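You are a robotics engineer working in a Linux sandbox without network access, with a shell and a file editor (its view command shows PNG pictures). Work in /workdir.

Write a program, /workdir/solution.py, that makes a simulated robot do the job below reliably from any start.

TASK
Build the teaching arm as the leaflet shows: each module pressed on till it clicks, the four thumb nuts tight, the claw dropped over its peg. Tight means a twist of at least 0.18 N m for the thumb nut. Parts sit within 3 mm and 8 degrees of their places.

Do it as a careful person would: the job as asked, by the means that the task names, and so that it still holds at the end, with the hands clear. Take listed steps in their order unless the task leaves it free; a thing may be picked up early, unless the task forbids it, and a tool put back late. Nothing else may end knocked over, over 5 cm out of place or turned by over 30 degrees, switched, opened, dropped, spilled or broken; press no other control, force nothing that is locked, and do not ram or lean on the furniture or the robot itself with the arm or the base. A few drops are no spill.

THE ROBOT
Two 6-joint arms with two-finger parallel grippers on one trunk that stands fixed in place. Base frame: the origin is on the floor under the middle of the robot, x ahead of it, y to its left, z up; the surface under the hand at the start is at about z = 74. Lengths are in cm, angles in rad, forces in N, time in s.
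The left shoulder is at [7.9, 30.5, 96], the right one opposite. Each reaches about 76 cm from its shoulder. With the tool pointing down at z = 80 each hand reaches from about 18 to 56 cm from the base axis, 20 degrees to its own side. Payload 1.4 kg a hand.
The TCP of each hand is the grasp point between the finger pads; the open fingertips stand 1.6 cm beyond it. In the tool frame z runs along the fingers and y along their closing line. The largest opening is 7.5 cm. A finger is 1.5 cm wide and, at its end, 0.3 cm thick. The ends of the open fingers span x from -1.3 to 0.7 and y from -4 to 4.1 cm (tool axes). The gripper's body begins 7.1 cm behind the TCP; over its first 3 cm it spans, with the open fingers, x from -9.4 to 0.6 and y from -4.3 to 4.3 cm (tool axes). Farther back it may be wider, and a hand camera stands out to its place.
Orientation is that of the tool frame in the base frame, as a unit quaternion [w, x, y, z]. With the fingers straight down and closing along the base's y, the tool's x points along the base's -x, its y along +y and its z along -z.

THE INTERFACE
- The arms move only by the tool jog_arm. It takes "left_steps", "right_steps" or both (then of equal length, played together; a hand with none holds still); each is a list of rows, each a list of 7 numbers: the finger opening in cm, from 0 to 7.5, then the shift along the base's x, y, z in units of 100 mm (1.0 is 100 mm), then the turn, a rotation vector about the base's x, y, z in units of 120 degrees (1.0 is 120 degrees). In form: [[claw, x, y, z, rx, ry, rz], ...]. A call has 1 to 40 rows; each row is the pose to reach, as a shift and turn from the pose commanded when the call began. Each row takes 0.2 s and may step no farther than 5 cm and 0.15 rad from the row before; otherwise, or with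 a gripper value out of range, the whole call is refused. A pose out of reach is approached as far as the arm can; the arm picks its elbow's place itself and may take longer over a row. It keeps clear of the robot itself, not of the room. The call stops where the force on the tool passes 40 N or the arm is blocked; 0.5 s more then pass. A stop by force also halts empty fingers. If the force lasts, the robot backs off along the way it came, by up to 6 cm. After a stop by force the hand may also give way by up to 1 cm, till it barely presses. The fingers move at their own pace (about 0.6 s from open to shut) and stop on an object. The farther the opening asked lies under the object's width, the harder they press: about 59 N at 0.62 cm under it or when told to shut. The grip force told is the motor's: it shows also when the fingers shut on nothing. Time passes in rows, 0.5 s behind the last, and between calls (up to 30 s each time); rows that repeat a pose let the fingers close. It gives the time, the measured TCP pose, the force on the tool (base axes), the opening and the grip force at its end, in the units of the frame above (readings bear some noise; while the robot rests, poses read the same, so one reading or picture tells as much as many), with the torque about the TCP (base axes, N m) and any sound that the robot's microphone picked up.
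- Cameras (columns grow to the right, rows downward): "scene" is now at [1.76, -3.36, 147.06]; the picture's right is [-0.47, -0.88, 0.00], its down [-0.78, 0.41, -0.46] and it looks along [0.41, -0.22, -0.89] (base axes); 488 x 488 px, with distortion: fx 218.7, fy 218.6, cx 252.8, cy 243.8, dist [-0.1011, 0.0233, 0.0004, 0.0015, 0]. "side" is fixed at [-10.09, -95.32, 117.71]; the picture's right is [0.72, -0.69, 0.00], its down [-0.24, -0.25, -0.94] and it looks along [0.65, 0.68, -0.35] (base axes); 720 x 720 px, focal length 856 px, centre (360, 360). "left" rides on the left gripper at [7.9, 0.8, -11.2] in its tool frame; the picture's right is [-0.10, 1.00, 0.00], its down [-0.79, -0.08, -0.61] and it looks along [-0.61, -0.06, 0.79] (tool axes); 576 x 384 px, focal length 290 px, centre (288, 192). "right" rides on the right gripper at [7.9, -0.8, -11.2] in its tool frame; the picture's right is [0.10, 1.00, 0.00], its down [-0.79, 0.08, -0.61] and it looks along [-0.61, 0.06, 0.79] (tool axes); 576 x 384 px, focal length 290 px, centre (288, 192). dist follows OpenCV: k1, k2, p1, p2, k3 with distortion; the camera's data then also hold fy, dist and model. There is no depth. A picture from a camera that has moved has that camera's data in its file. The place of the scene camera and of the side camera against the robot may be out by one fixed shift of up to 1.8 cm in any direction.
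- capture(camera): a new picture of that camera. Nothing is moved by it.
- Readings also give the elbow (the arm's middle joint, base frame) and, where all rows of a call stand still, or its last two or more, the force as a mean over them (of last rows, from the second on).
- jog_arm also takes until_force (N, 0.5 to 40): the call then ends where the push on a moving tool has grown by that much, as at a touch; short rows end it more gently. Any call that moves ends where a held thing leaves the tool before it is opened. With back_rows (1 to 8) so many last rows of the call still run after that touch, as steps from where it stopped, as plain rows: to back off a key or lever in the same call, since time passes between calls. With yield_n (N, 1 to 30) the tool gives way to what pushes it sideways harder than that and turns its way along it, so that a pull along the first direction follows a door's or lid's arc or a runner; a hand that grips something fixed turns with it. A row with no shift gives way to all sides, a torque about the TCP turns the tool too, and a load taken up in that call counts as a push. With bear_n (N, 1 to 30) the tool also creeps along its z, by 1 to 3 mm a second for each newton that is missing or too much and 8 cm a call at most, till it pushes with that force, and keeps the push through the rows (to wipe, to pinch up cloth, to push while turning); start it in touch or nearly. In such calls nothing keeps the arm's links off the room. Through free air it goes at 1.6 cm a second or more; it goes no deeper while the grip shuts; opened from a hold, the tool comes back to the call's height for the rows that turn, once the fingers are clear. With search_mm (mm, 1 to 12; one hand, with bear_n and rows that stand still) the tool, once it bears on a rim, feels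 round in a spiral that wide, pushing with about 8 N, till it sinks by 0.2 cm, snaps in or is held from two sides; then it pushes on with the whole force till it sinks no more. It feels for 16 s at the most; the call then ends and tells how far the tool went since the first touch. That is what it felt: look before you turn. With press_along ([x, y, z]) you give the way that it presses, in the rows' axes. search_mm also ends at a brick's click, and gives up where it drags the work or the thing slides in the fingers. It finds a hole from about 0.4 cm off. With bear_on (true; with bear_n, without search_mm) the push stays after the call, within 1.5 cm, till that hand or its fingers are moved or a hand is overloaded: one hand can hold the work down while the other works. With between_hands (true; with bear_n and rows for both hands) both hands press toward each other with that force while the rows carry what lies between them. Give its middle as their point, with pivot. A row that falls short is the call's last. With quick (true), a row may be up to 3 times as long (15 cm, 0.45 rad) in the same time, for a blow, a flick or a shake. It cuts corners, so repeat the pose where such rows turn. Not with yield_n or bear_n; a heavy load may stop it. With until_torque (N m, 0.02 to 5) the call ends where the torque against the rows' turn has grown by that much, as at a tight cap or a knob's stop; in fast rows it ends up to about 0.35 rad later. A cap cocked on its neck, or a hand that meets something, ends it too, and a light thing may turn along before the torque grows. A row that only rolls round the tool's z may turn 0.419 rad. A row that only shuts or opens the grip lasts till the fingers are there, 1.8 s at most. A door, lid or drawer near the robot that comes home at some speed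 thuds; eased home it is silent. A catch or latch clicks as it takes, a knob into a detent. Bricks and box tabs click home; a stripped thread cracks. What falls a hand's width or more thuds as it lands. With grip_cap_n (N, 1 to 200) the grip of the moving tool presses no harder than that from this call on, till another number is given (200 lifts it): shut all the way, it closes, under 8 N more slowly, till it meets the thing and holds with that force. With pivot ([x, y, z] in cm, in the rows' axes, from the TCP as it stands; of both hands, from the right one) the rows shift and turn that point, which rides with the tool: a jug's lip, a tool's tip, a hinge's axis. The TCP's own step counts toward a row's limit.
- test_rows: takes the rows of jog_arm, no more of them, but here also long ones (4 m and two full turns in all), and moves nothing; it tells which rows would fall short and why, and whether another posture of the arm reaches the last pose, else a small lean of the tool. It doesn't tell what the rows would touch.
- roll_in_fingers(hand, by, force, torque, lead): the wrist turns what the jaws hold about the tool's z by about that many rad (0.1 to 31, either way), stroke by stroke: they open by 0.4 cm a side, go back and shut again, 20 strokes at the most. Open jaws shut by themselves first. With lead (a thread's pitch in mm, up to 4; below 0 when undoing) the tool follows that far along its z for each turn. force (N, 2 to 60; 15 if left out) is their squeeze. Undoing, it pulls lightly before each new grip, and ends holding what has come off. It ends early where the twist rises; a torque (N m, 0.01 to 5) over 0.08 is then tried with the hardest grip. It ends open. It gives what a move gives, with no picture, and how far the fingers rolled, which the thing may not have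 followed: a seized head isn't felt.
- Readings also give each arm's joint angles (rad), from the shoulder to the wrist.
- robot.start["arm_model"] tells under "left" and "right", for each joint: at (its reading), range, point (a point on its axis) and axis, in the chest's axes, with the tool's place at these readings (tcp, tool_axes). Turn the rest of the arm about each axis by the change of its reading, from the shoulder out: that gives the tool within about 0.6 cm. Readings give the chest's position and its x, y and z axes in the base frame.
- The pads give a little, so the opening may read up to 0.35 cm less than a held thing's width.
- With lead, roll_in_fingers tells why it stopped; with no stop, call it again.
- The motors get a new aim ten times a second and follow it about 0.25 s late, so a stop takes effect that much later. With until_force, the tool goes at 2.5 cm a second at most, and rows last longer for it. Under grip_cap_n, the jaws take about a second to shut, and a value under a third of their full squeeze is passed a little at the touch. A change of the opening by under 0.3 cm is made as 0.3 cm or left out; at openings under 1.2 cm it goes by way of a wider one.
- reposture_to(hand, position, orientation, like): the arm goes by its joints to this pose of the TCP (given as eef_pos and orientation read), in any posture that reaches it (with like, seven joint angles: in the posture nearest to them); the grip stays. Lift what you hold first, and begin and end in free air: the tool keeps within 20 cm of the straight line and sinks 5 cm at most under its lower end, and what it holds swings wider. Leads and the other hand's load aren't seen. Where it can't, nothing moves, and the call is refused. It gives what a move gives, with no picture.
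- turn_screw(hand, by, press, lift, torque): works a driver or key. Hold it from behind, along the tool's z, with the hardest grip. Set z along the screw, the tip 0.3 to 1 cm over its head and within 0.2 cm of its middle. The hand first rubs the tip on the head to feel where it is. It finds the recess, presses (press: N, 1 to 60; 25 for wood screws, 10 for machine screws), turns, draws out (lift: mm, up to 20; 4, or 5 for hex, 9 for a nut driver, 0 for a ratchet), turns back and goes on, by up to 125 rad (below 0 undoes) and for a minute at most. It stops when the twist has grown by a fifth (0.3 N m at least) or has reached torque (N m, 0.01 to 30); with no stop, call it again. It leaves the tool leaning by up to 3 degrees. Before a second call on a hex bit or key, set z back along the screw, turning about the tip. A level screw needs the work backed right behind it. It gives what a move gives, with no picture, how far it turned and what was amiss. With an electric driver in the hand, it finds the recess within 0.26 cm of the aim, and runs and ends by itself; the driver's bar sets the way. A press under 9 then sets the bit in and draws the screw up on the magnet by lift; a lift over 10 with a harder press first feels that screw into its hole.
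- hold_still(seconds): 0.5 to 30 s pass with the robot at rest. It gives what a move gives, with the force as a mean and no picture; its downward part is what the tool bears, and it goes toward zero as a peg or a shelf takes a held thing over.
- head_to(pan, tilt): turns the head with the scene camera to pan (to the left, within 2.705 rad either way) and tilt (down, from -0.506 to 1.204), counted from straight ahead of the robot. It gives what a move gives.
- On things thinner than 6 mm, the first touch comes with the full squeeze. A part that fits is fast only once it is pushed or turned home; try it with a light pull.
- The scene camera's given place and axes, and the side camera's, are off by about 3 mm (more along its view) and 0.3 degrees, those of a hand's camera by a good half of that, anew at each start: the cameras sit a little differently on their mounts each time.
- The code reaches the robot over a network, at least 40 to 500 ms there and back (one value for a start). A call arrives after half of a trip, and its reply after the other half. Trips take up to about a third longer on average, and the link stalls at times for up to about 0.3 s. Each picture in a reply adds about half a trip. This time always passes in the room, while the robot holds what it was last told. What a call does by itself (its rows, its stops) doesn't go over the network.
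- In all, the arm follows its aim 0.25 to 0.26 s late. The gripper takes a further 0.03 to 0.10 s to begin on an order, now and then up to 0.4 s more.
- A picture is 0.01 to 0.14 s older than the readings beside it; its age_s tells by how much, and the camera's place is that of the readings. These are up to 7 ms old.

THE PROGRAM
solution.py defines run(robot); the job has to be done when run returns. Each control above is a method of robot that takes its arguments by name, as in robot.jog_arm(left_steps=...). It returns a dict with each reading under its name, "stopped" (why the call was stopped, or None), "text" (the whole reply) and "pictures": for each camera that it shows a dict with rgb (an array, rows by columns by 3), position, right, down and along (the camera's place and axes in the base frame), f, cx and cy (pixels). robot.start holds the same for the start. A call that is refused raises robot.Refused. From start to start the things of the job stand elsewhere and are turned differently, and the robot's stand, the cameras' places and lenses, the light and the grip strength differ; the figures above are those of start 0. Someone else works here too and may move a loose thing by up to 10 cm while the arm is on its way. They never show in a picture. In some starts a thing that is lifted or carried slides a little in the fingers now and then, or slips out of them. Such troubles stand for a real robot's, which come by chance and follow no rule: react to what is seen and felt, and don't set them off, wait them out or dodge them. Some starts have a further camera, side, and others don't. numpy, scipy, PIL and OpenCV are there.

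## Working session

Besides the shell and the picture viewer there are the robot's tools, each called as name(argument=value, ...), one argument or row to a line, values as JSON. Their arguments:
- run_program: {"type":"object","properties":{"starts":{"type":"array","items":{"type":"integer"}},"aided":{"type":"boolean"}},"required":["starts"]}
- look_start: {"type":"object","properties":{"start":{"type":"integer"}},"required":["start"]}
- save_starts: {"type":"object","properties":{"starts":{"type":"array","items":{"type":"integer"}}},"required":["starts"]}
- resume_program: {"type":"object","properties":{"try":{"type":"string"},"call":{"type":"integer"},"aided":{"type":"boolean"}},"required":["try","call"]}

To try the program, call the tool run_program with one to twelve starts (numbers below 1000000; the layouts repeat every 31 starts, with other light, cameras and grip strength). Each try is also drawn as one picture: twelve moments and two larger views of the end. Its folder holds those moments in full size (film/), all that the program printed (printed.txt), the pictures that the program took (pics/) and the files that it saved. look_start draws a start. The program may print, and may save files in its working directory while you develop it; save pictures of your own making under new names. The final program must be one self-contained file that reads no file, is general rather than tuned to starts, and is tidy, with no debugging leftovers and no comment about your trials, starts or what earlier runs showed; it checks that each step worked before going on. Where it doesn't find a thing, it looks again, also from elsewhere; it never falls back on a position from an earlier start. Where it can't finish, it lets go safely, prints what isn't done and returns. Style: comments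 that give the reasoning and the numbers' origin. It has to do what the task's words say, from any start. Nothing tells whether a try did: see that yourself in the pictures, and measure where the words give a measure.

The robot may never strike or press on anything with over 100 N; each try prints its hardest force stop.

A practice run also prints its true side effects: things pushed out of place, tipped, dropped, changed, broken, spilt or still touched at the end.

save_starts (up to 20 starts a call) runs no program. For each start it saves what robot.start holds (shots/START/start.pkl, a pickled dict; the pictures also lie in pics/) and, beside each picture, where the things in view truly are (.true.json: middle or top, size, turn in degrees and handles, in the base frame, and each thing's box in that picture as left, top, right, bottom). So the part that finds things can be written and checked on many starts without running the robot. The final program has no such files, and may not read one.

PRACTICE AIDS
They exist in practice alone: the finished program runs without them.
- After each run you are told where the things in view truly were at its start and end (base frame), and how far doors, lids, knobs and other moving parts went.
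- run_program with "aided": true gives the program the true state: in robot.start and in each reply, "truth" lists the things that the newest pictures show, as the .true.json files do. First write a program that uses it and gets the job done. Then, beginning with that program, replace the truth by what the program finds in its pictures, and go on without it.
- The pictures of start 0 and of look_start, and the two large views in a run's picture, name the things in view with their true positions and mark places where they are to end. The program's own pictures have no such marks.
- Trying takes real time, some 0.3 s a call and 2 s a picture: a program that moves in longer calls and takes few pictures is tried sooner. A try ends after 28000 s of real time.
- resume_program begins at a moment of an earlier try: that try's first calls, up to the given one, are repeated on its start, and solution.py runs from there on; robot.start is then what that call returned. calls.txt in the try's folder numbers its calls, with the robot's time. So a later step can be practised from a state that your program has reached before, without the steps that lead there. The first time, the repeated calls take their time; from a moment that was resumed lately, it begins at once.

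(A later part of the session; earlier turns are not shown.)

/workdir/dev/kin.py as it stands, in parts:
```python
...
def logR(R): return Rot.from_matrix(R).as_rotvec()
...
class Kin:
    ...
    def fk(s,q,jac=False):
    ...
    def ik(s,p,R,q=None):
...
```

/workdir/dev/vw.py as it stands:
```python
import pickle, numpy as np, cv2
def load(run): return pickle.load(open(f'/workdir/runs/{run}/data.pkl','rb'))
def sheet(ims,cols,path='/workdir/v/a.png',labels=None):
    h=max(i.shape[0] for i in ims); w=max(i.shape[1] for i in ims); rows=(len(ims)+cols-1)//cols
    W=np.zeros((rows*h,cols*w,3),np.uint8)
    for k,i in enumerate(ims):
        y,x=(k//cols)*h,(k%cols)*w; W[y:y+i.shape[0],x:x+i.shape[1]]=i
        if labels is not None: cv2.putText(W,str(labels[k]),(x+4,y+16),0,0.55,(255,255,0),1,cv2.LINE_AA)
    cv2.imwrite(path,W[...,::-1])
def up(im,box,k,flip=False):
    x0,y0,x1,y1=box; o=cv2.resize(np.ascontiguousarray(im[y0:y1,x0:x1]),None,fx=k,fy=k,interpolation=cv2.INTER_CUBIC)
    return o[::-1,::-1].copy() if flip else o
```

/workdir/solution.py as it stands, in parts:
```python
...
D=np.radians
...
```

View /workdir/start0/pics/000_scene.png

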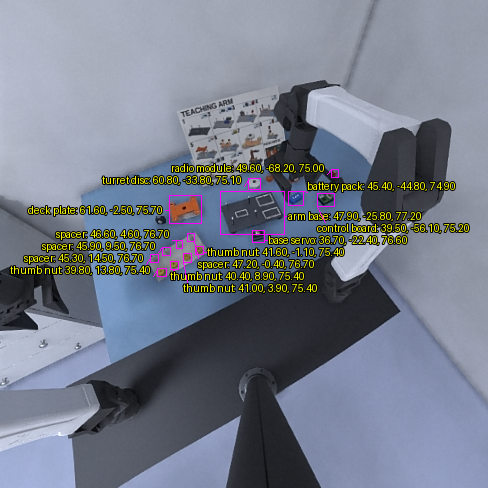

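View /workdir/start0/pics/000_side.png

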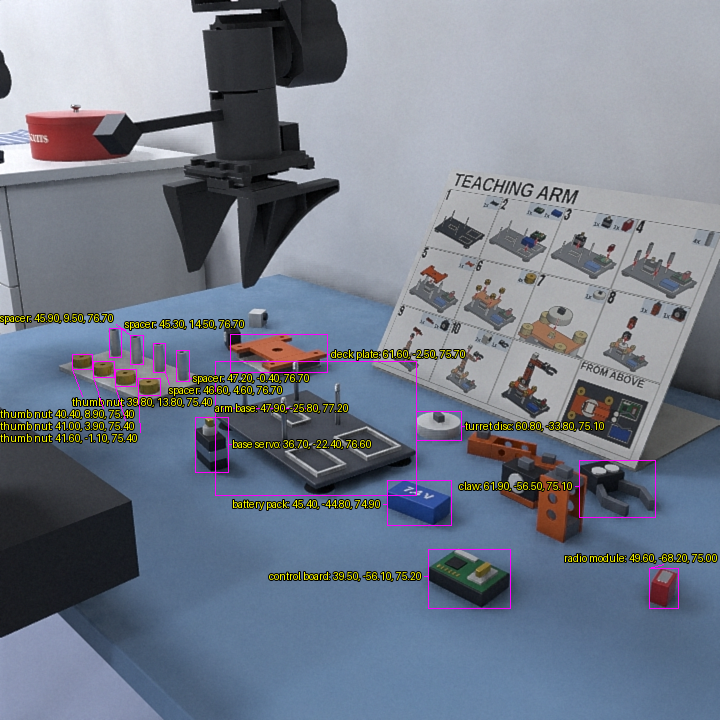

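```bash
cd /workdir; ls start0/pics shots/0 shots/0/pics runs/004_start0 runs/007_start18; cat shots/0/pics/000_scene.true.json | head -c 2500; cat dev/ba2.py dev/ba1.py
```

```text
runs/004_start0:
calls.txt
data.pkl
film
film.png
pics
printed.txt
solution.py

runs/007_start18:
L.pkl
calls.txt
film
film.png
pics
printed.txt
solution.py

shots/0:
pics
start.pkl

shots/0/pics:
000_left.json
000_left.png
000_left.true.json
000_right.json
000_right.png
000_right.true.json
000_scene.json
000_scene.png
000_scene.true.json
000_side.json
000_side.png
000_side.true.json

start0/pics:
000_left.json
000_left.png
000_right.json
000_right.png
000_scene.json
000_scene.png
000_side.json
000_side.png
{"time_s": 0.0, "things": [{"name": "arm base", "centre": [47.9, -25.8, 77.2], "size": [22.2, 13.4, 6.5], "yaw": -97.0, "tilt": 0, "foot_top_z": [74.0, 80.5], "box": [220, 191, 284, 234]}, {"name": "battery pack", "centre": [45.4, -44.8, 74.9], "size": [5.6, 3.0, 1.9], "yaw": -82.0, "tilt": 0, "foot_top_z": [74.0, 75.9], "box": [288, 191, 303, 205]}, {"name": "spacer", "centre": [45.3, 14.5, 76.7], "size": [1.4, 1.4, 3.8], "yaw": -83.0, "tilt": 0, "foot_top_z": [74.8, 78.6], "box": [150, 254, 158, 262]}, {"name": "spacer", "centre": [45.9, 9.5, 76.7], "size": [1.4, 1.4, 3.8], "yaw": -83.0, "tilt": 0, "foot_top_z": [74.8, 78.6], "box": [162, 247, 170, 255]}, {"name": "spacer", "centre": [46.6, 4.6, 76.7], "size": [1.4, 1.4, 3.8], "yaw": -83.0, "tilt": 0, "foot_top_z": [74.8, 78.6], "box": [176, 240, 182, 248]}, {"name": "spacer", "centre": [47.2, -0.4, 76.7], "size": [1.4, 1.4, 3.8], "yaw": -83.0, "tilt": 0, "foot_top_z": [74.8, 78.6], "box": [187, 233, 194, 241]}, {"name": "deck plate", "centre": [61.6, -2.5, 75.7], "size": [11.2, 9.4, 0.6], "yaw": -96.0, "tilt": 0, "foot_top_z": [75.4, 76.0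], "box": [169, 195, 201, 223]}, {"name": "claw", "centre": [61.9, -56.5, 75.1], "size": [7.6, 5.2, 2.2], "yaw": -112.0, "tilt": 0, "foot_top_z": [74.0, 76.2]}, {"name": "control board", "centre": [39.5, -56.1, 75.2], "size": [5.6, 4.0, 2.4], "yaw": -87.0, "tilt": 0, "foot_top_z": [74.0, 76.4], "box": [317, 193, 334, 206]}, {"name": "radio module", "centre": [49.6, -68.2, 75.0], "size": [1.4, 2.4, 2.0], "yaw": -79.0, "tilt": 0, "foot_top_z": [74.0, 76.0], "box": [331, 169, 338, 177]}, {"name": "base servo", "centre": [36.7, -22.4, 76.6], "size": [4.0, 2.0, 5.3], "yaw": -101.0, "tilt": 0, "foot_top_z": [74.0, 79.3], "box": [252, 230, 264, 242]}, {"name": "thumb nut", "centre": [39.8, 13.8, 75.4], "size": [2.6, 2.6, 1.3], "yaw": -83.0, "tilt": 0, "foot_top_z": [74.8, 76.1], "box": [157, 268, 166, 276]}, {"name": "thumb nut", "centre": [40.4, 8.9, 75.4], "size": [2.6, 2.6, 1.3], "yaw": -83.0, "tilt": 0, "foot_top_z": [74.8, 76.1], "box": [170, 261, 178, 269]}, {"name": "thumb nut", "centre": [41.0, 3.9, 75.4], "size": [2.6, 2.6, 1.3], "yaw": -83.0, "tilt": 0, "foot_top_z": [74.8, 76.1], "box": [183, 253, 191, 262]}, {"name": "thumb nut", "centre": [41.6, -1.1, 75.4], "size": [2.6, 2.6, 1.3], "yaw": -83.0, "tilt": 0, "foot_top_z": [74.8, 76.1], "box": [195, 246, 203, 254]}, {"name": "turret disc", "centre": [60.8, -33.8, 75.1], "size": [5.2, 5.2, 2.2], "yaw": -111.0, "tilt"from ba0 import *
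import vis
RUNS={0:'004_start0',18:'005_start18',24:'005_start24'}
state=pickle.load(open('state.pkl','rb'))
PICS={s:load(r)['pics'] for s,r in RUNS.items()}
if len(state[24]['things'])<len(state[18]['things']):
    S=state[24]; best=[]
    for i in(42,43,44,28,29,30,31,35):
        if i not in S['cams']: continue
        v=View(PICS[24][i]); Tc=S['cams'][i]; oth=[(SH[m],inv(Tc)@T) for m,T in S['things']]+hand_items(7.5,MOUNT['right'])
        o=search(v,Tc,SH['forearm'],pose((63,-12,74),yaw=-np.pi/2),oth,6,np.radians(np.arange(-45,46,10)),30)
        if o: best.append(o[0])
    best.sort(key=lambda o:-o[1]); print([(b[1],b[2][:2,3]) for b in best]); S['things'].append(['forearm',best[0][2]])
FIX={('base','uz'),('battery','z_')}
P0={n:dict(p) for n,p in PAR.items()}
idx={}
def ix(key,n):
    if key not in idx: idx[key]=(sum(v[1] for v in idx.values()),n)
    a,n=idx[key]; return np.arange(a,a+n)
for n in PAR: ix(('s',n),len(PAR[n]))
for s,S in state.items():
    S.setdefault('truth',[T.copy() for n,T in S['things']])
    for k in range(len(S['things'])): ix(('o',s,k),6)
    for i in S['cams']: ix(('c',s,i),6)
N=sum(v[1] for v in idx.values())
reaches=[float(a) for a in sys.argv[1].split(',')]
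for reach in reaches:
    obs=[]
    for s,S in state.items():
        for i,Tc in S['cams'].items():
            p=PICS[s][i]; v=View(p); Ci=inv(Tc); items=[(SH[n],Ci@T) for n,T in S['things']]+hand_items(p['read'][p['hand']+'_finger_gap'],MOUNT[p['hand']])
            for k,(n,T) in enumerate(S['things']):
                if np.linalg.norm(move(Ci@T,SH[n].mid))>42 or (s==24 and n=='servo' and i>=22): continue
                e=Edges(v,items,k,Ci@pose((0,0,74)),reach)
                if e.n>10: obs.append((s,i,k,n,e))
            v.img=v.F=None
    for sg in np.geomspace(reach*.6,max(.6,reach/5),4):
        dS={n:[build(n,{**PAR[n],a:PAR[n][a]+.002}) for a in PAR[n]] for n in PAR}
        H=np.zeros((N,N)); g=np.zeros(N); stat={}
        for s,i,k,n,e in obs:
            S=state[s]; Ci=inv(S['cams'][i]); To=Ci@S['things'][k][1]; e.P=SH[n].points(e.I,e.U)
            r,w,Jm=e.system(To,sg); Rc=Ci[:3,:3]
            Js=np.stack([(Jm[:,:3]*((d.points(e.I,e.U)-e.P)@To[:3,:3].T)).sum(1)/.002 for d in dS[n]],1)
            A=np.c_[Js,Jm[:,:3]@Rc,Jm[:,3:]@Rc,Jm[:,:3],Jm[:,3:]+np.cross(To[:3,3],Jm[:,:3])]
            j=np.r_[ix(('s',n),0),ix(('o',s,k),0),ix(('c',s,i),0)]; w=w/(sg*2)**2
            H[np.ix_(j,j)]+=A.T@(A*w[:,None]); g[j]+=A.T@(w*r)
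            stat.setdefault(n,[]).append((e.n,e.hit.sum(),(e.hit*r*r).sum()))
        for n in PAR:
            j=ix(('s',n),0); H[j,j]+=1/.15**2
        for s,S in state.items():
            for k,(n,T) in enumerate(S['things']):
                j=ix(('o',s,k),0); known=k<16; T0=S['truth'][k]
                sd=np.array([.04,.04,.003,1e-4,1e-4,.006]) if known else np.array([2,2,.003,1e-4,1e-4,.3])
                if n=='claw': sd[:2]=1
                if n in('spacer','nut','deck'): sd[2]=.03
                res=np.r_[T0[:3,3]-T[:3,3],turn_of(T0[:3,:3]@T[:3,:3].T)]*(1 if known else np.array([0,0,1,1,1,0]))
                H[j,j]+=1/sd**2; g[j]+=res/sd**2
            for i in S['cams']: j=ix(('c',s,i),0); H[j,j]+=[1,1,1,100,100,100]
        x=np.linalg.solve(H,g)
        for n in PAR:
            for a,d in zip(PAR[n],x[ix(('s',n),0)]): PAR[n][a]+=float(d)
            SH[n]=build(n)
        for s,S in state.items():
            for k,t in enumerate(S['things']): d=x[ix(('o',s,k),0)]; t[1]=pose(t[1][:3,3]+d[:3],turn(d[3:])@t[1][:3,:3])
            for i in S['cams']: S['cams'][i]=S['cams'][i]@inv(step(x[ix(('c',s,i),0)]))
    print(reach,{n:(round(float(np.sum(v,0)[1]/np.sum(v,0)[0]),2),round(float(np.sqrt(np.sum(v,0)[2]/np.sum(v,0)[1])),2)) for n,v in stat.items()},flush=True)
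sd=np.sqrt(np.diag(np.linalg.inv(H)))
for n in PAR: print(n,' '.join('%s=%.2f%s'%(a,v,'?' if e>.03 else '') for (a,v),e in zip(PAR[n].items(),sd[ix(('s',n),0)])))
json.dump(PAR,open('par.json','w')); pickle.dump(state,open('state.pkl','wb'))
print([(n,round(T[2,3],2)) for n,T in state[18]['things'] if n in('deck','nut','spacer')])
from ba0 import *
import scipy.sparse as sp, scipy.sparse.linalg as spl
RUNS={0:'004_start0',18:'005_start18',24:'005_start24'}
state={}
for s,run in RUNS.items():
    D=load(run); things=truth_things(json.load(open(f'/workdir/shots/{s}/pics/000_left.true.json'))['things']); cams=pickle.load(open(f'/workdir/dev/cam0_{s}.pkl','rb'))
    cams={i:c[0] for i,c in cams.items() if c[1]>250 and c[2]/c[1]>.45}
    # rough places of the unlisted parts from the side picture, then refined
    st=pickle.load(open(f'/workdir/shots/{s}/start.pkl','rb')); v=View(st['pictures']['side']); B=things[0][1]
    for n,c,r in(('upper',(0,-30),20),('forearm',(10,-22),14),('shoulder',(0,-26),17),('elbow',(10,33),14),('head',(14,36),14)):
        best=[]
        for i,Tc in cams.items():
            p=D['pics'][i]
            if (p['hand']=='left')!=(c[1]>0): continue
            v=View(p); Ci=inv(Tc); oth=[(SH[m],Ci@T) for m,T in things]+hand_items(p['read'][p['hand']+'_finger_gap'],MOUNT[p['hand']])
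            # candidates on a grid
            for gx in np.arange(-r,r+1,7):
              for gy in np.arange(-r,r+1,7):
                P=B[:3,3]+[c[0]+gx,c[1]+gy,0]
                if P[0]>69 and n!='head' or n=='head' and abs(P[1]-B[1,3])<24: continue
                q=move(Ci,P); u=v.project(q)
                if q[2]>32 or q[2]<5 or not(40<u[0]<536 and 20<u[1]<230): continue
                o=search(v,Tc,SH[n],pose(P,yaw=-np.pi/2),oth,5,[0],12)
                if o and o[0][1]>.3:
                    o=search(v,Tc,SH[n],o[0][2],oth,2,np.radians(np.arange(-45,46,15)),20)
                    if o: best.append((o[0][1],i,o[0][2]))
        best.sort(key=lambda b:-b[0]); print(s,n,[(round(float(b[0]),2),b[1],b[2][:2,3].round(1).tolist(),round(np.degrees(np.arctan2(b[2][1,0],b[2][0,0])))) for b in best[:4]],flush=True)
        if best: things.append([n,best[0][2]])
    state[s]=dict(things=things,cams=cams)
pickle.dump(state,open('/workdir/dev/state.pkl','wb'))
```

```bash
cd /workdir/dev; cat > kk.py <<'E'
from kin import *
np.set_printoptions(precision=3,suppress=True,linewidth=200)
for s in (18,24):
    L,am=pickle.load(open(f'/workdir/runs/007_start{s}/L.pkl','rb')); K=Kin({'arm_model':am},'right')
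    print(L[3][2],L[3][3][0],L[3][4],L[3][5])
    E=[];T=[];D=[]
    for tag,qc,q,(p,R),F,M,c in L:
        pf,Rf,Jm,_,_=K.fk(q,True); D.append(np.r_[pf-p,np.degrees(logR(Rf@R.T))])
        q2,_=K.ik(p,R,q)
        if tag=='repost': continue
        tau=(Jm*np.r_[.01,.01,.01,1,1,1][:,None]).T@np.r_[F,M]; E.append(qc-q2); T.append(tau)
    E=np.array(E);T=np.array(T);D=np.array(D); print('fk-read',D.mean(0),D.std(0))
    for j in range(6):
        h=len(E)//2
        A=np.c_[E[:,j],np.arange(len(E))<h,np.arange(len(E))>=h]; x=np.linalg.lstsq(A,T[:,j],rcond=None)[0]; print(j,x,'res',(T[:,j]-A@x).std(),'sd',T[:,j].std(), 'deg',np.degrees((T[:,j]-A@x).std()/x[0]))
print(am['right'])
E
python kk.py
```

```text
[0.552 0.766 1.173 0.831 1.789 0.503] [49.76 -4.79 87.93] [-0.4, -1.2, 1.2] [-0.02, 0.09, 0.06]
fk-read [-0.003 -0.006  0.006  0.004 -0.001 -0.01 ] [0.028 0.03  0.03  0.063 0.068 0.06 ]
0 [-42.296   0.096   0.023] res 0.24624471915312318 sd 0.26336350841832523 deg -0.3335735082438853
1 [-45.54   -0.031   0.019] res 0.5581438238182033 sd 0.6079577265630536 deg -0.7022261376180997
2 [21.69  -0.152 -0.038] res 1.1100087466626904 sd 1.1160893728969217 deg 2.932212736247982
3 [-2.652 -0.141 -0.066] res 0.8710124152525203 sd 0.87200791892633 deg -18.815978133998165
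4 [ 1.519 -0.045 -0.016] res 0.10585135784745829 sd 0.1072195032147549 deg 3.9919391676180567
5 [-5.116  0.026  0.004] res 0.07882461228974412 sd 0.08688918303971366 deg -0.8827502803294899
[0.552 0.759 1.185 0.822 1.789 0.511] [49.73 -4.83 87.95] [-0.4, -0.3, 1.9] [0.02, 0.05, 0.0]
fk-read [ 0.    -0.    -0.001 -0.001  0.006  0.01 ] [0.027 0.029 0.028 0.057 0.07  0.059]
0 [-67.312  -0.004   0.054] res 0.24463799541034395 sd 0.2704810520798746 deg -0.20823606595070698
1 [-67.327   0.005  -0.021] res 0.5295378785321009 sd 0.6582855306691376 deg -0.45063911994718814
2 [68.832 -0.03  -0.105] res 0.9830443759102714 sd 1.0277635298953307 deg 0.818286531670255
3 [-17.134  -0.121  -0.034] res 0.7774356282201481 sd 0.7910484415973327 deg -2.599664497868709
4 [-0.853 -0.019 -0.028] res 0.11317705800920265 sd 0.1134021795592061 deg -7.603749828168742
5 [-4.769  0.024  0.01 ] res 0.07512245601077083 sd 0.08196944356608238 deg -0.9025555971216621
{'at': [0.55467, 0.2981, 0.0, 1.55299, 1.28334, 1.56451, 0.54734], 'range': [[-2.58309, 3.01942], [-1.53589, 2.05949], [0.0, 0.0], [0.03491, 3.05433], [-1.53589, 1.53589], [0.03491, 3.10669], [-2.05949, 2.05949]], 'point': [[6.0, -30.0, -4.09], [7.7, -28.94, 0.0], [7.7, -28.94, 0.0], [14.29, -24.86, 25.24], [35.72, -11.59, 24.22], [39.12, -9.48, 16.85], [35.77, -11.53, 13.29]], 'axis': [[0.0, 0.0, 1.0], [-0.5267, 0.8501, 0.0], [0.0, 0.0, 0.0], [-0.5267, 0.8501, 0.0], [-0.5267, 0.8501, 0.0], [-0.8501, -0.5267, -0.0071], [0.0027, 0.0091, -1.0]], 'slides': [False, False, False, False, False, False, False], 'tcp': [31.41, -11.44, 0.18], 'tool_axes': [[-1.0, -0.0074, -0.0028], [-0.0074, 0.9999, 0.0091], [0.0027, 0.0091, -1.0]]}
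```

```bash
cd /workdir/dev; python -c "
from vw import *
ims=[]
for s in (0,5,11,17):
    st=pickle.load(open(f'/workdir/shots/{s}/start.pkl','rb'))
    ims.append(st['pictures']['left' if s%2 else 'right']['rgb'])
sheet(ims,2)
print({k:v for k,v in st['pictures']['left'].items() if k!='rgb'}, st['left_eef_pos'], st['left_orientation'], st['left_joint angles'], st.keys())
"
```

```text
{'position': array([ 16.51,  49.17, 107.34]), 'right': array([0.0885, 0.996 , 0.0063]), 'down': array([ 0.7889, -0.074 ,  0.6102]), 'along': array([ 0.6083, -0.049 , -0.7923]), 'f': 289.8, 'cx': 288.0, 'cy': 192.0, 'age_s': 0.045} [24.52, 48.48, 96.07] [-0.001, -0.004, 1.0, 0.003] [-0.677, 0.087, 0.0, 1.812, 1.241, 1.576, -0.668] dict_keys(['stopped', 'text', 'clock', 'left_eef_pos', 'left_orientation', 'left_force', 'left_ft_torque', 'left_finger_gap', 'left_finger_force', 'left_joint angles', 'left_elbow', 'right_eef_pos', 'right_orientation', 'right_force', 'right_ft_torque', 'right_finger_gap', 'right_finger_force', 'right_joint angles', 'right_elbow', 'chest position', 'chest axes', 'head pan, tilt', 'pictures', 'arm_model'])
```

View /workdir/v/a.png

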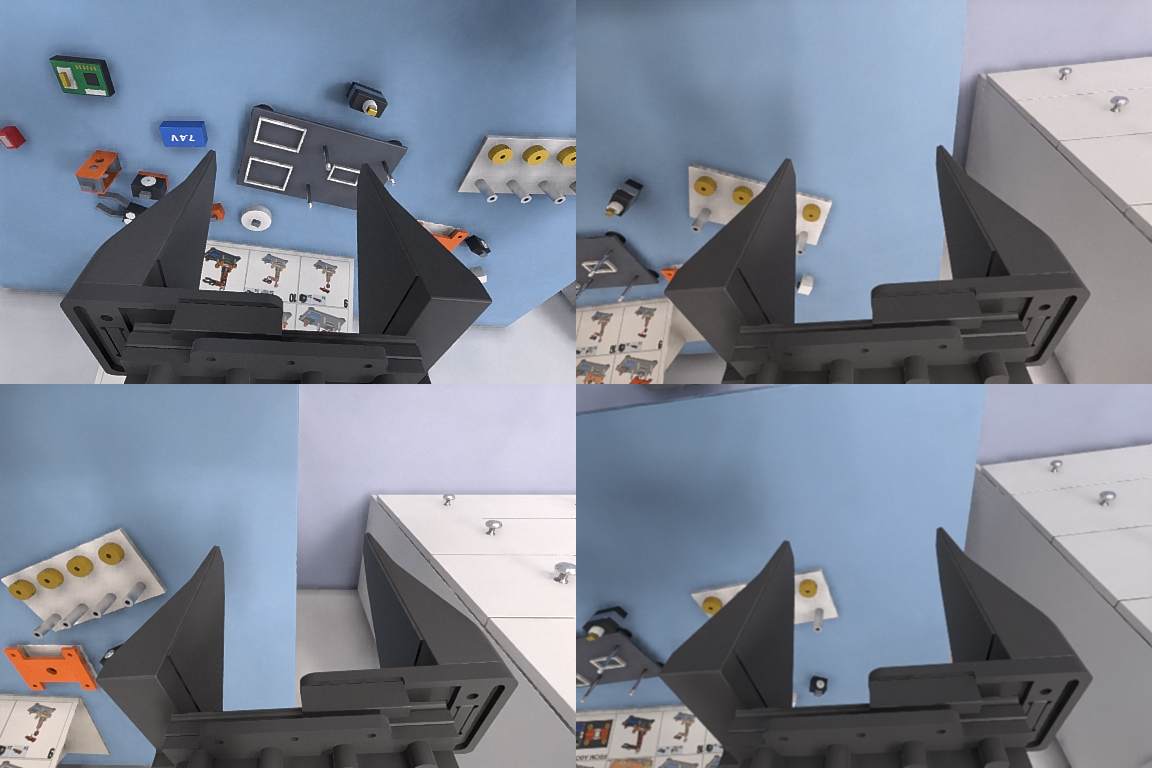

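```bash
cd /workdir/dev; cat > kk.py <<'E'
from kin import *
np.set_printoptions(precision=2,suppress=True,linewidth=200,formatter={'float':'{:6.2f}'.format})
for s in (24,):
    L,am=pickle.load(open(f'/workdir/runs/007_start{s}/L.pkl','rb')); K=Kin({'arm_model':am},'right')
    qp=None
    for tag,qc,q,(p,R),F,M,c in L[:50]:
        pf,Rf,Jm,_,_=K.fk(q,True)
        tau=(Jm*np.r_[.01,.01,.01,1,1,1][:,None]).T@np.r_[F,M]
        print(f'{tag:7}',np.degrees(qc-(qc if qp is None else qp)),np.degrees(qc-q),tau,np.array(F)); qp=qc
E
python kk.py
```

```text
repost  [  0.00   0.00   0.00   0.00   0.00   0.00] [ -0.12   0.31  -0.23  -1.65   1.02  -0.56] [  0.06   0.51   1.72   1.54  -0.05  -0.15] [ -5.40  -3.00   0.10]
hold    [  0.00   0.00   0.00   0.00   0.00   0.00] [ -0.12   0.20  -0.06  -0.56   0.33  -0.33] [  0.15   0.57   1.85   1.63  -0.13  -0.07] [ -6.00  -3.00   0.00]
small   [  0.12   0.12   0.12  -0.12   0.12   0.12] [  0.00   0.32  -0.11  -0.39   0.45  -0.21] [  0.39  -0.97  -0.89  -0.37  -0.13   0.08] [  0.80   1.40   1.90]
small   [  0.12   0.12   0.12  -0.12   0.12   0.12] [  0.01   0.44  -0.11  -0.28   0.46  -0.09] [ -0.03  -0.85  -0.41   0.05  -0.00  -0.00] [ -0.40  -0.30   1.90]
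small   [  0.12   0.12   0.12  -0.12   0.12   0.12] [  0.07   0.45  -0.62  -0.00   0.58   0.03] [ -0.46  -0.81  -0.66  -0.23   0.09   0.02] [  1.10  -0.40   1.60]
small   [  0.12   0.12   0.12  -0.12   0.12   0.12] [  0.19   0.57  -0.55   0.05   0.70   0.15] [  0.11  -0.75  -0.70  -0.28  -0.09   0.06] [  0.90   0.80   1.50]
small   [  0.12   0.12   0.12  -0.12   0.12   0.12] [  0.08   0.51  -0.55   0.16   0.53   0.27] [ -0.58   1.12   2.24   1.73   0.15  -0.19] [ -5.30  -4.40  -1.00]
small   [  0.12   0.12   0.12  -0.12   0.12   0.12] [  0.03   0.12   0.37  -0.07   0.42   0.28] [ -0.50   1.02   2.31   1.80   0.13  -0.23] [ -6.10  -4.80  -0.90]
small   [  0.12   0.12   0.12  -0.12   0.12   0.12] [  0.15   0.12   0.27  -0.08   0.54   0.28] [ -0.54  -0.85  -0.50  -0.05   0.16  -0.05] [  0.50  -1.00   1.80]
small   [  0.12   0.12   0.12  -0.12   0.12   0.12] [  0.04   0.24   0.33  -0.20   0.61   0.29] [ -0.24  -0.49  -0.06   0.23   0.06  -0.08] [ -0.60  -1.00   1.30]
small   [ -0.12  -0.12  -0.12   0.12  -0.12  -0.12] [ -0.08   0.12  -0.02  -0.19   0.26   0.17] [ -0.42   0.04   0.77   0.76   0.12  -0.15] [ -2.40  -2.50   0.50]
small   [ -0.12  -0.12  -0.12   0.12  -0.12  -0.12] [ -0.08   0.00   0.09  -0.07   0.14   0.05] [ -0.13   1.05   1.84   1.33  -0.01  -0.17] [ -4.40  -3.00  -1.20]
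small   [ -0.12  -0.12  -0.12   0.12  -0.12  -0.12] [ -0.03  -0.12   0.03   0.05   0.13   0.04] [  0.08  -0.87  -1.29  -0.86   0.01   0.11] [  2.80   1.90   1.20]
small   [ -0.12  -0.12  -0.12   0.12  -0.12  -0.12] [ -0.15  -0.12  -0.09   0.17   0.01  -0.08] [  0.08   0.10  -0.49  -0.57  -0.06   0.09] [  2.00   1.40  -0.70]
small   [ -0.12  -0.12  -0.12   0.12  -0.12  -0.12] [ -0.16  -0.24   0.19   0.17  -0.11  -0.20] [ -0.09   0.44   0.83   0.58   0.04  -0.03] [ -2.20  -1.40  -0.60]
small   [ -0.12  -0.12  -0.12   0.12  -0.12  -0.12] [ -0.16  -0.36   0.07   0.23  -0.23  -0.32] [  0.03   0.33   0.00  -0.19  -0.03   0.04] [  0.70   0.50  -0.90]
small   [ -0.12  -0.12  -0.12   0.12  -0.12  -0.12] [ -0.17  -0.48   0.58  -0.05  -0.35  -0.44] [  0.02   1.33   1.38   0.69  -0.07  -0.00] [ -2.30  -1.20  -2.40]
small   [ -0.12  -0.12  -0.12   0.12  -0.12  -0.12] [ -0.23  -0.43  -0.06  -0.04  -0.47  -0.33] [  0.39   0.54  -0.51  -0.83  -0.13   0.13] [  2.90   2.60  -1.80]
small   [ -0.12  -0.12  -0.12   0.12  -0.12  -0.12] [ -0.12  -0.55   0.11   0.08  -0.47  -0.39] [  0.98   1.19   0.82   0.18  -0.32   0.12] [ -1.50   1.50  -2.50]
small   [ -0.12  -0.12  -0.12   0.12  -0.12  -0.12] [ -0.07  -0.67   0.39   0.08  -0.42  -0.28] [  0.02   1.09   0.76   0.17  -0.02   0.06] [ -0.50  -0.10  -2.30]
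small   [ -0.12  -0.12  -0.12   0.12  -0.12  -0.12] [  0.04  -0.27  -0.19   0.03  -0.26  -0.23] [  0.17  -0.86  -2.14  -1.76  -0.02   0.20] [  6.10   3.90   0.60]
small   [ -0.12  -0.12  -0.12   0.12  -0.12  -0.12] [ -0.08  -0.39  -0.25   0.15  -0.26  -0.35] [ -0.21   1.40   1.01   0.29   0.03   0.01] [ -0.40  -0.60  -2.80]
small   [ -0.12  -0.12  -0.12   0.12  -0.12  -0.12] [ -0.09  -0.51   0.14   0.27  -0.27  -0.35] [  0.31   1.03   1.04   0.51  -0.10   0.03] [ -2.00  -0.30  -1.90]
small   [ -0.12  -0.12  -0.12   0.12  -0.12  -0.12] [ -0.15  -0.52   0.02   0.16  -0.39  -0.36] [  0.58   1.54   1.05   0.23  -0.21   0.05] [ -1.00   0.80  -3.20]
big1    [ -2.41   1.26   1.46   2.19  -1.44  -1.69] [ -0.03   0.45  -0.23   0.98  -0.73  -0.67] [  0.24  -1.30  -0.56   0.10  -0.03   0.07] [ -1.40   0.00   2.80]
hold    [  0.00   0.00   0.00   0.00   0.00   0.00] [  0.08   0.23  -0.12   0.46  -0.33  -0.27] [  0.27   0.63   1.94   1.62  -0.10  -0.05] [ -6.60  -2.60  -0.20]
big3    [ -1.29  -2.12   1.25   1.52   0.94   1.43] [ -0.24  -0.17  -0.08   0.66   0.09   0.47] [ -0.01  -0.66  -2.31  -2.04  -0.02   0.13] [  7.60   3.50  -0.10]
hold    [  0.00   0.00   0.00   0.00   0.00   0.00] [ -0.12  -0.17  -0.13   0.66   0.09   0.29] [  0.09  -1.17  -2.32  -1.77  -0.06   0.14] [  6.20   3.10   1.20]
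big6    [  1.20  -1.57   2.47  -2.43  -2.00   1.67] [ -0.01  -0.14  -0.30  -0.17  -0.59   0.65] [ -0.56   0.26  -0.82  -0.94   0.26  -0.02] [  4.50   0.90  -1.20]
hold    [  0.00   0.00   0.00   0.00   0.00   0.00] [ -0.01  -0.14  -0.19  -0.17  -0.48   0.36] [  0.15   1.13   0.98   0.36  -0.02  -0.04] [ -1.20  -0.30  -2.30]
big1    [  1.63  -0.91   1.82  -2.10  -1.80   2.35] [  0.13  -0.25   0.03  -0.66  -0.62   0.88] [ -0.25  -0.51  -1.74  -1.42   0.16   0.08] [  5.70   2.60   0.20]
hold    [  0.00   0.00   0.00   0.00   0.00   0.00] [  0.13  -0.25   0.03  -0.43  -0.39   0.48] [  0.05   0.49  -0.33  -0.58   0.07   0.04] [  2.40   1.50  -1.50]
big3    [ -0.81  -1.85   2.23   1.77   1.17  -2.21] [  0.01  -0.10  -0.32   0.82   0.55  -0.41] [  0.21  -0.32  -1.69  -1.56  -0.14   0.16] [  5.20   3.30  -0.60]
hold    [  0.00   0.00   0.00   0.00   0.00   0.00] [  0.01  -0.04  -0.32   0.82   0.55  -0.24] [  0.43  -0.29  -1.76  -1.61  -0.19   0.22] [  5.30   4.00  -0.60]
big6    [  0.97   2.18   1.93   2.12   1.04   2.14] [  0.17   0.47  -0.22   0.76   0.73   0.30] [ -0.28  -0.32   0.17   0.32   0.07  -0.10] [ -1.00  -1.40   1.00]
hold    [  0.00   0.00   0.00   0.00   0.00   0.00] [  0.06   0.36  -0.22   0.65   0.39   0.24] [ -0.27  -0.06   0.74   0.74   0.10  -0.13] [ -2.50  -2.20   0.80]
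big1    [ -2.25  -2.28  -1.55  -1.19  -0.71   1.86] [ -0.07  -0.32  -0.16  -0.43  -0.32   0.67] [ -0.15   0.75   0.19  -0.19   0.06  -0.03] [  1.30   0.20  -1.80]
hold    [  0.00   0.00   0.00   0.00   0.00   0.00] [  0.04  -0.32  -0.05  -0.43  -0.32   0.50] [ -0.16   0.76   0.50   0.08   0.09  -0.05] [  0.10  -0.40  -1.70]
big3    [ -1.09   1.85  -2.15   2.43   0.97  -1.57] [ -0.07   0.62  -0.54   0.97   0.36  -0.55] [  0.19  -0.45  -0.39  -0.18  -0.13   0.09] [  0.10   0.60   0.80]
hold    [  0.00   0.00   0.00   0.00   0.00   0.00] [ -0.07   0.62  -0.59   0.97   0.36  -0.50] [  0.43  -0.55  -0.44  -0.15  -0.18   0.06] [ -0.10   1.00   1.10]
big6    [ -0.74   1.91   2.35  -2.19   2.29   1.89] [ -0.13   0.41  -0.13  -0.30   0.48   0.53] [  0.60  -1.16  -0.57   0.11  -0.21  -0.04] [ -0.90   0.90   2.90]
hold    [  0.00   0.00   0.00   0.00   0.00   0.00] [ -0.13   0.41  -0.13  -0.19   0.48   0.42] [  0.61  -1.04  -0.56   0.06  -0.26   0.02] [ -0.70   1.10   2.60]
big1    [ -2.20  -0.81   2.19   1.00   1.38  -1.27] [ -0.03  -0.29   0.11   0.47   0.76  -0.45] [  0.16  -0.56  -1.58  -1.29  -0.11   0.22] [  4.40   2.30  -0.20]
hold    [  0.00   0.00   0.00   0.00   0.00   0.00] [  0.08  -0.29   0.05   0.47   0.65  -0.28] [ -0.17  -0.55  -1.90  -1.58  -0.04   0.22] [  6.00   2.10  -0.50]
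dither  [ -0.71   1.17   1.46  -0.89   1.84  -1.38] [ -0.00   0.08  -0.50   0.09   0.20  -0.23] [  0.22  -0.45  -1.36  -1.05  -0.08   0.11] [  4.00   2.00  -0.20]
dither  [ -2.26   1.84   2.16   1.32  -1.68  -1.05] [ -0.08   0.14  -0.06   0.03  -0.11  -0.08] [ -0.24  -0.72  -0.86  -0.40   0.17  -0.01] [  2.00   0.00   1.20]
dither  [  0.83   1.16  -2.07  -1.96  -0.93  -1.38] [ -0.05   0.10   0.16  -0.03  -0.24  -0.20] [ -0.31  -0.40  -0.36  -0.12   0.18  -0.03] [  0.80  -0.50   0.80]
dither  [ -1.76  -2.21  -2.01   1.36   1.51  -1.36] [ -0.03   0.07  -0.41   0.12   0.30  -0.24] [  0.02  -0.12  -1.35  -1.24  -0.02   0.12] [  5.00   1.60  -1.20]
repost  [ -2.46 -14.43  18.74   4.02 -14.57 -27.52] [ -0.09  -0.32   0.34   0.02  -1.50  -2.43] [  0.11  -0.41  -1.22  -0.90  -0.03   0.09] [  3.20   1.50   0.00]
hold    [  0.00   0.00   0.00   0.00   0.00   0.00] [  0.03  -0.27   0.11  -0.04  -0.41  -0.43] [  0.23  -0.28  -1.25  -0.98  -0.09   0.02] [  3.60   1.80  -0.40]
```

```bash
cd /workdir; df -h . | tail -1; du -sh runs shots; head -20 runs/007_start18/calls.txt; ls runs/004_start0/pics | head -5; cat runs/004_start0/pics/$(ls runs/004_start0/pics | sed -n 9p); cd dev; python -c "
from kin import *
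from vw import *
import json
for s in (0,3,7,11,19,24):
    st=pickle.load(open(f'/workdir/shots/{s}/start.pkl','rb'))
    print(s,st['chest position'],st['chest axes'],st['arm_model']['left']['point'][:2],st['left_eef_pos'],st['right_eef_pos'])
ims=[]
for s in (2,9,14,21,26,29):
    st=pickle.load(open(f'/workdir/shots/{s}/start.pkl','rb'))
    ims.append(cv2.resize(st['pictures']['side']['rgb'],None,fx=.75,fy=.75,interpolation=cv2.INTER_AREA))
sheet(ims,3)
D=load('004_start0'); print(D['log'][3][1])
"
```

```text
/dev/vda        252G  1.7G   80G   3% /
175M	runs
157M	shots
1 2.6 s jog_arm
2 4.4 s reposture_to
3 6.4 s hold_still
4 7.5 s jog_arm
5 8.7 s jog_arm
6 9.8 s jog_arm
7 11.0 s jog_arm
8 12.3 s jog_arm
9 13.4 s jog_arm
10 14.6 s jog_arm
11 15.8 s jog_arm
12 16.9 s jog_arm
13 18.1 s jog_arm
14 19.4 s jog_arm
15 20.6 s jog_arm
16 21.9 s jog_arm
17 23.0 s jog_arm
18 24.2 s jog_arm
19 25.5 s jog_arm
20 26.7 s jog_arm
000_left.json
000_left.png
000_right.json
000_right.png
000_scene.json
{"position": [35.65, -27.03, 103.58], "right": [-0.1068, 0.9943, 0.0082], "down": [0.7866, 0.0794, 0.6124], "along": [0.6083, 0.0718, -0.7904], "f": 289.8, "cx": 288.0, "cy": 192.0, "age_s": 0.123}0 [0.0, 0.01, 95.99] [[1.0, -0.0004, 0.0], [0.0004, 1.0, 0.0], [0.0, 0.0, 1.0]] [[6.0, 30.0, -4.09], [7.93, 30.53, 0.0]] [30.35, 38.01, 96.04] [32.24, -32.45, 98.9]
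3 [-0.01, -0.01, 95.99] [[1.0, 0.0, 0.0], [0.0, 1.0, 0.0], [0.0, 0.0, 1.0]] [[6.0, 30.0, -4.09], [7.65, 31.13, 0.0]] [25.45, 46.46, 95.97] [26.22, -45.38, 101.61]
7 [-0.02, -0.01, 95.99] [[1.0, -0.0004, 0.0], [0.0004, 1.0, 0.0], [0.0, 0.0, 1.0]] [[6.0, 30.0, -4.09], [7.66, 31.11, 0.0]] [25.68, 46.33, 99.03] [30.13, -14.38, 98.19]
11 [0.01, 0.01, 95.99] [[1.0, 0.0, 0.0], [0.0, 1.0, 0.0], [0.0, 0.0, 1.0]] [[6.0, 30.0, -4.09], [7.93, 30.52, 0.0]] [30.44, 37.96, 95.22] [18.92, -52.45, 99.07]
19 [0.01, 0.01, 96.02] [[1.0, -0.0004, 0.0], [0.0004, 1.0, 0.0], [0.0, 0.0, 1.0]] [[6.0, 30.0, -4.09], [7.53, 31.29, 0.0]] [23.76, 48.78, 101.78] [25.7, -9.14, 102.28]
24 [-0.01, 0.0, 96.0] [[1.0, -0.0004, 0.0], [0.0004, 1.0, 0.0], [0.0, 0.0, 1.0]] [[6.0, 30.0, -4.09], [7.54, 31.28, 0.0]] [24.0, 48.78, 96.09] [31.4, -11.44, 96.2]
{'stopped': None, 'clock': 7.0, 'left_eef_pos': [29.94, 44.98, 99.99], 'left_orientation': [0.094, -0.004, 0.996, 0.0], 'left_force': [0.4, 0.3, -1.1], 'left_mean force': [0.58, 0.34, -0.84], 'left_ft_torque': [0.05, 0.05, 0.02], 'left_finger_gap': 7.5, 'left_finger_force': 0.0, 'left_joint angles': [-0.538, 0.035, 0.0, 1.695, 1.25, 1.477, -0.52], 'left_elbow': [8.49, 31.5, 122.4], 'right_eef_pos': [39.85, -26.15, 88.31], 'right_orientation': [0.17, 0.001, 0.985, -0.001], 'right_force': [4.2, -0.6, 0.2], 'right_mean force': [1.92, -0.33, 0.13], 'right_ft_torque': [0.05, 0.05, 0.05], 'right_finger_gap': 7.5, 'right_finger_force': 0.1, 'right_joint angles': [0.119, 0.185, 0.0, 2.014, 0.604, 1.613, 0.113], 'right_elbow': [12.8, -29.21, 122.01], "right joints allow a turn about the tool's z of": [1.92, -2.269], 'chest position': [0.0, 0.01, 95.99], 'chest axes': [[1.0, 0.0, 0.0], [0.0, 1.0, 0.0], [0.0, 0.0, 1.0]], 'head pan, tilt': [-0.485, 1.093]}
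```

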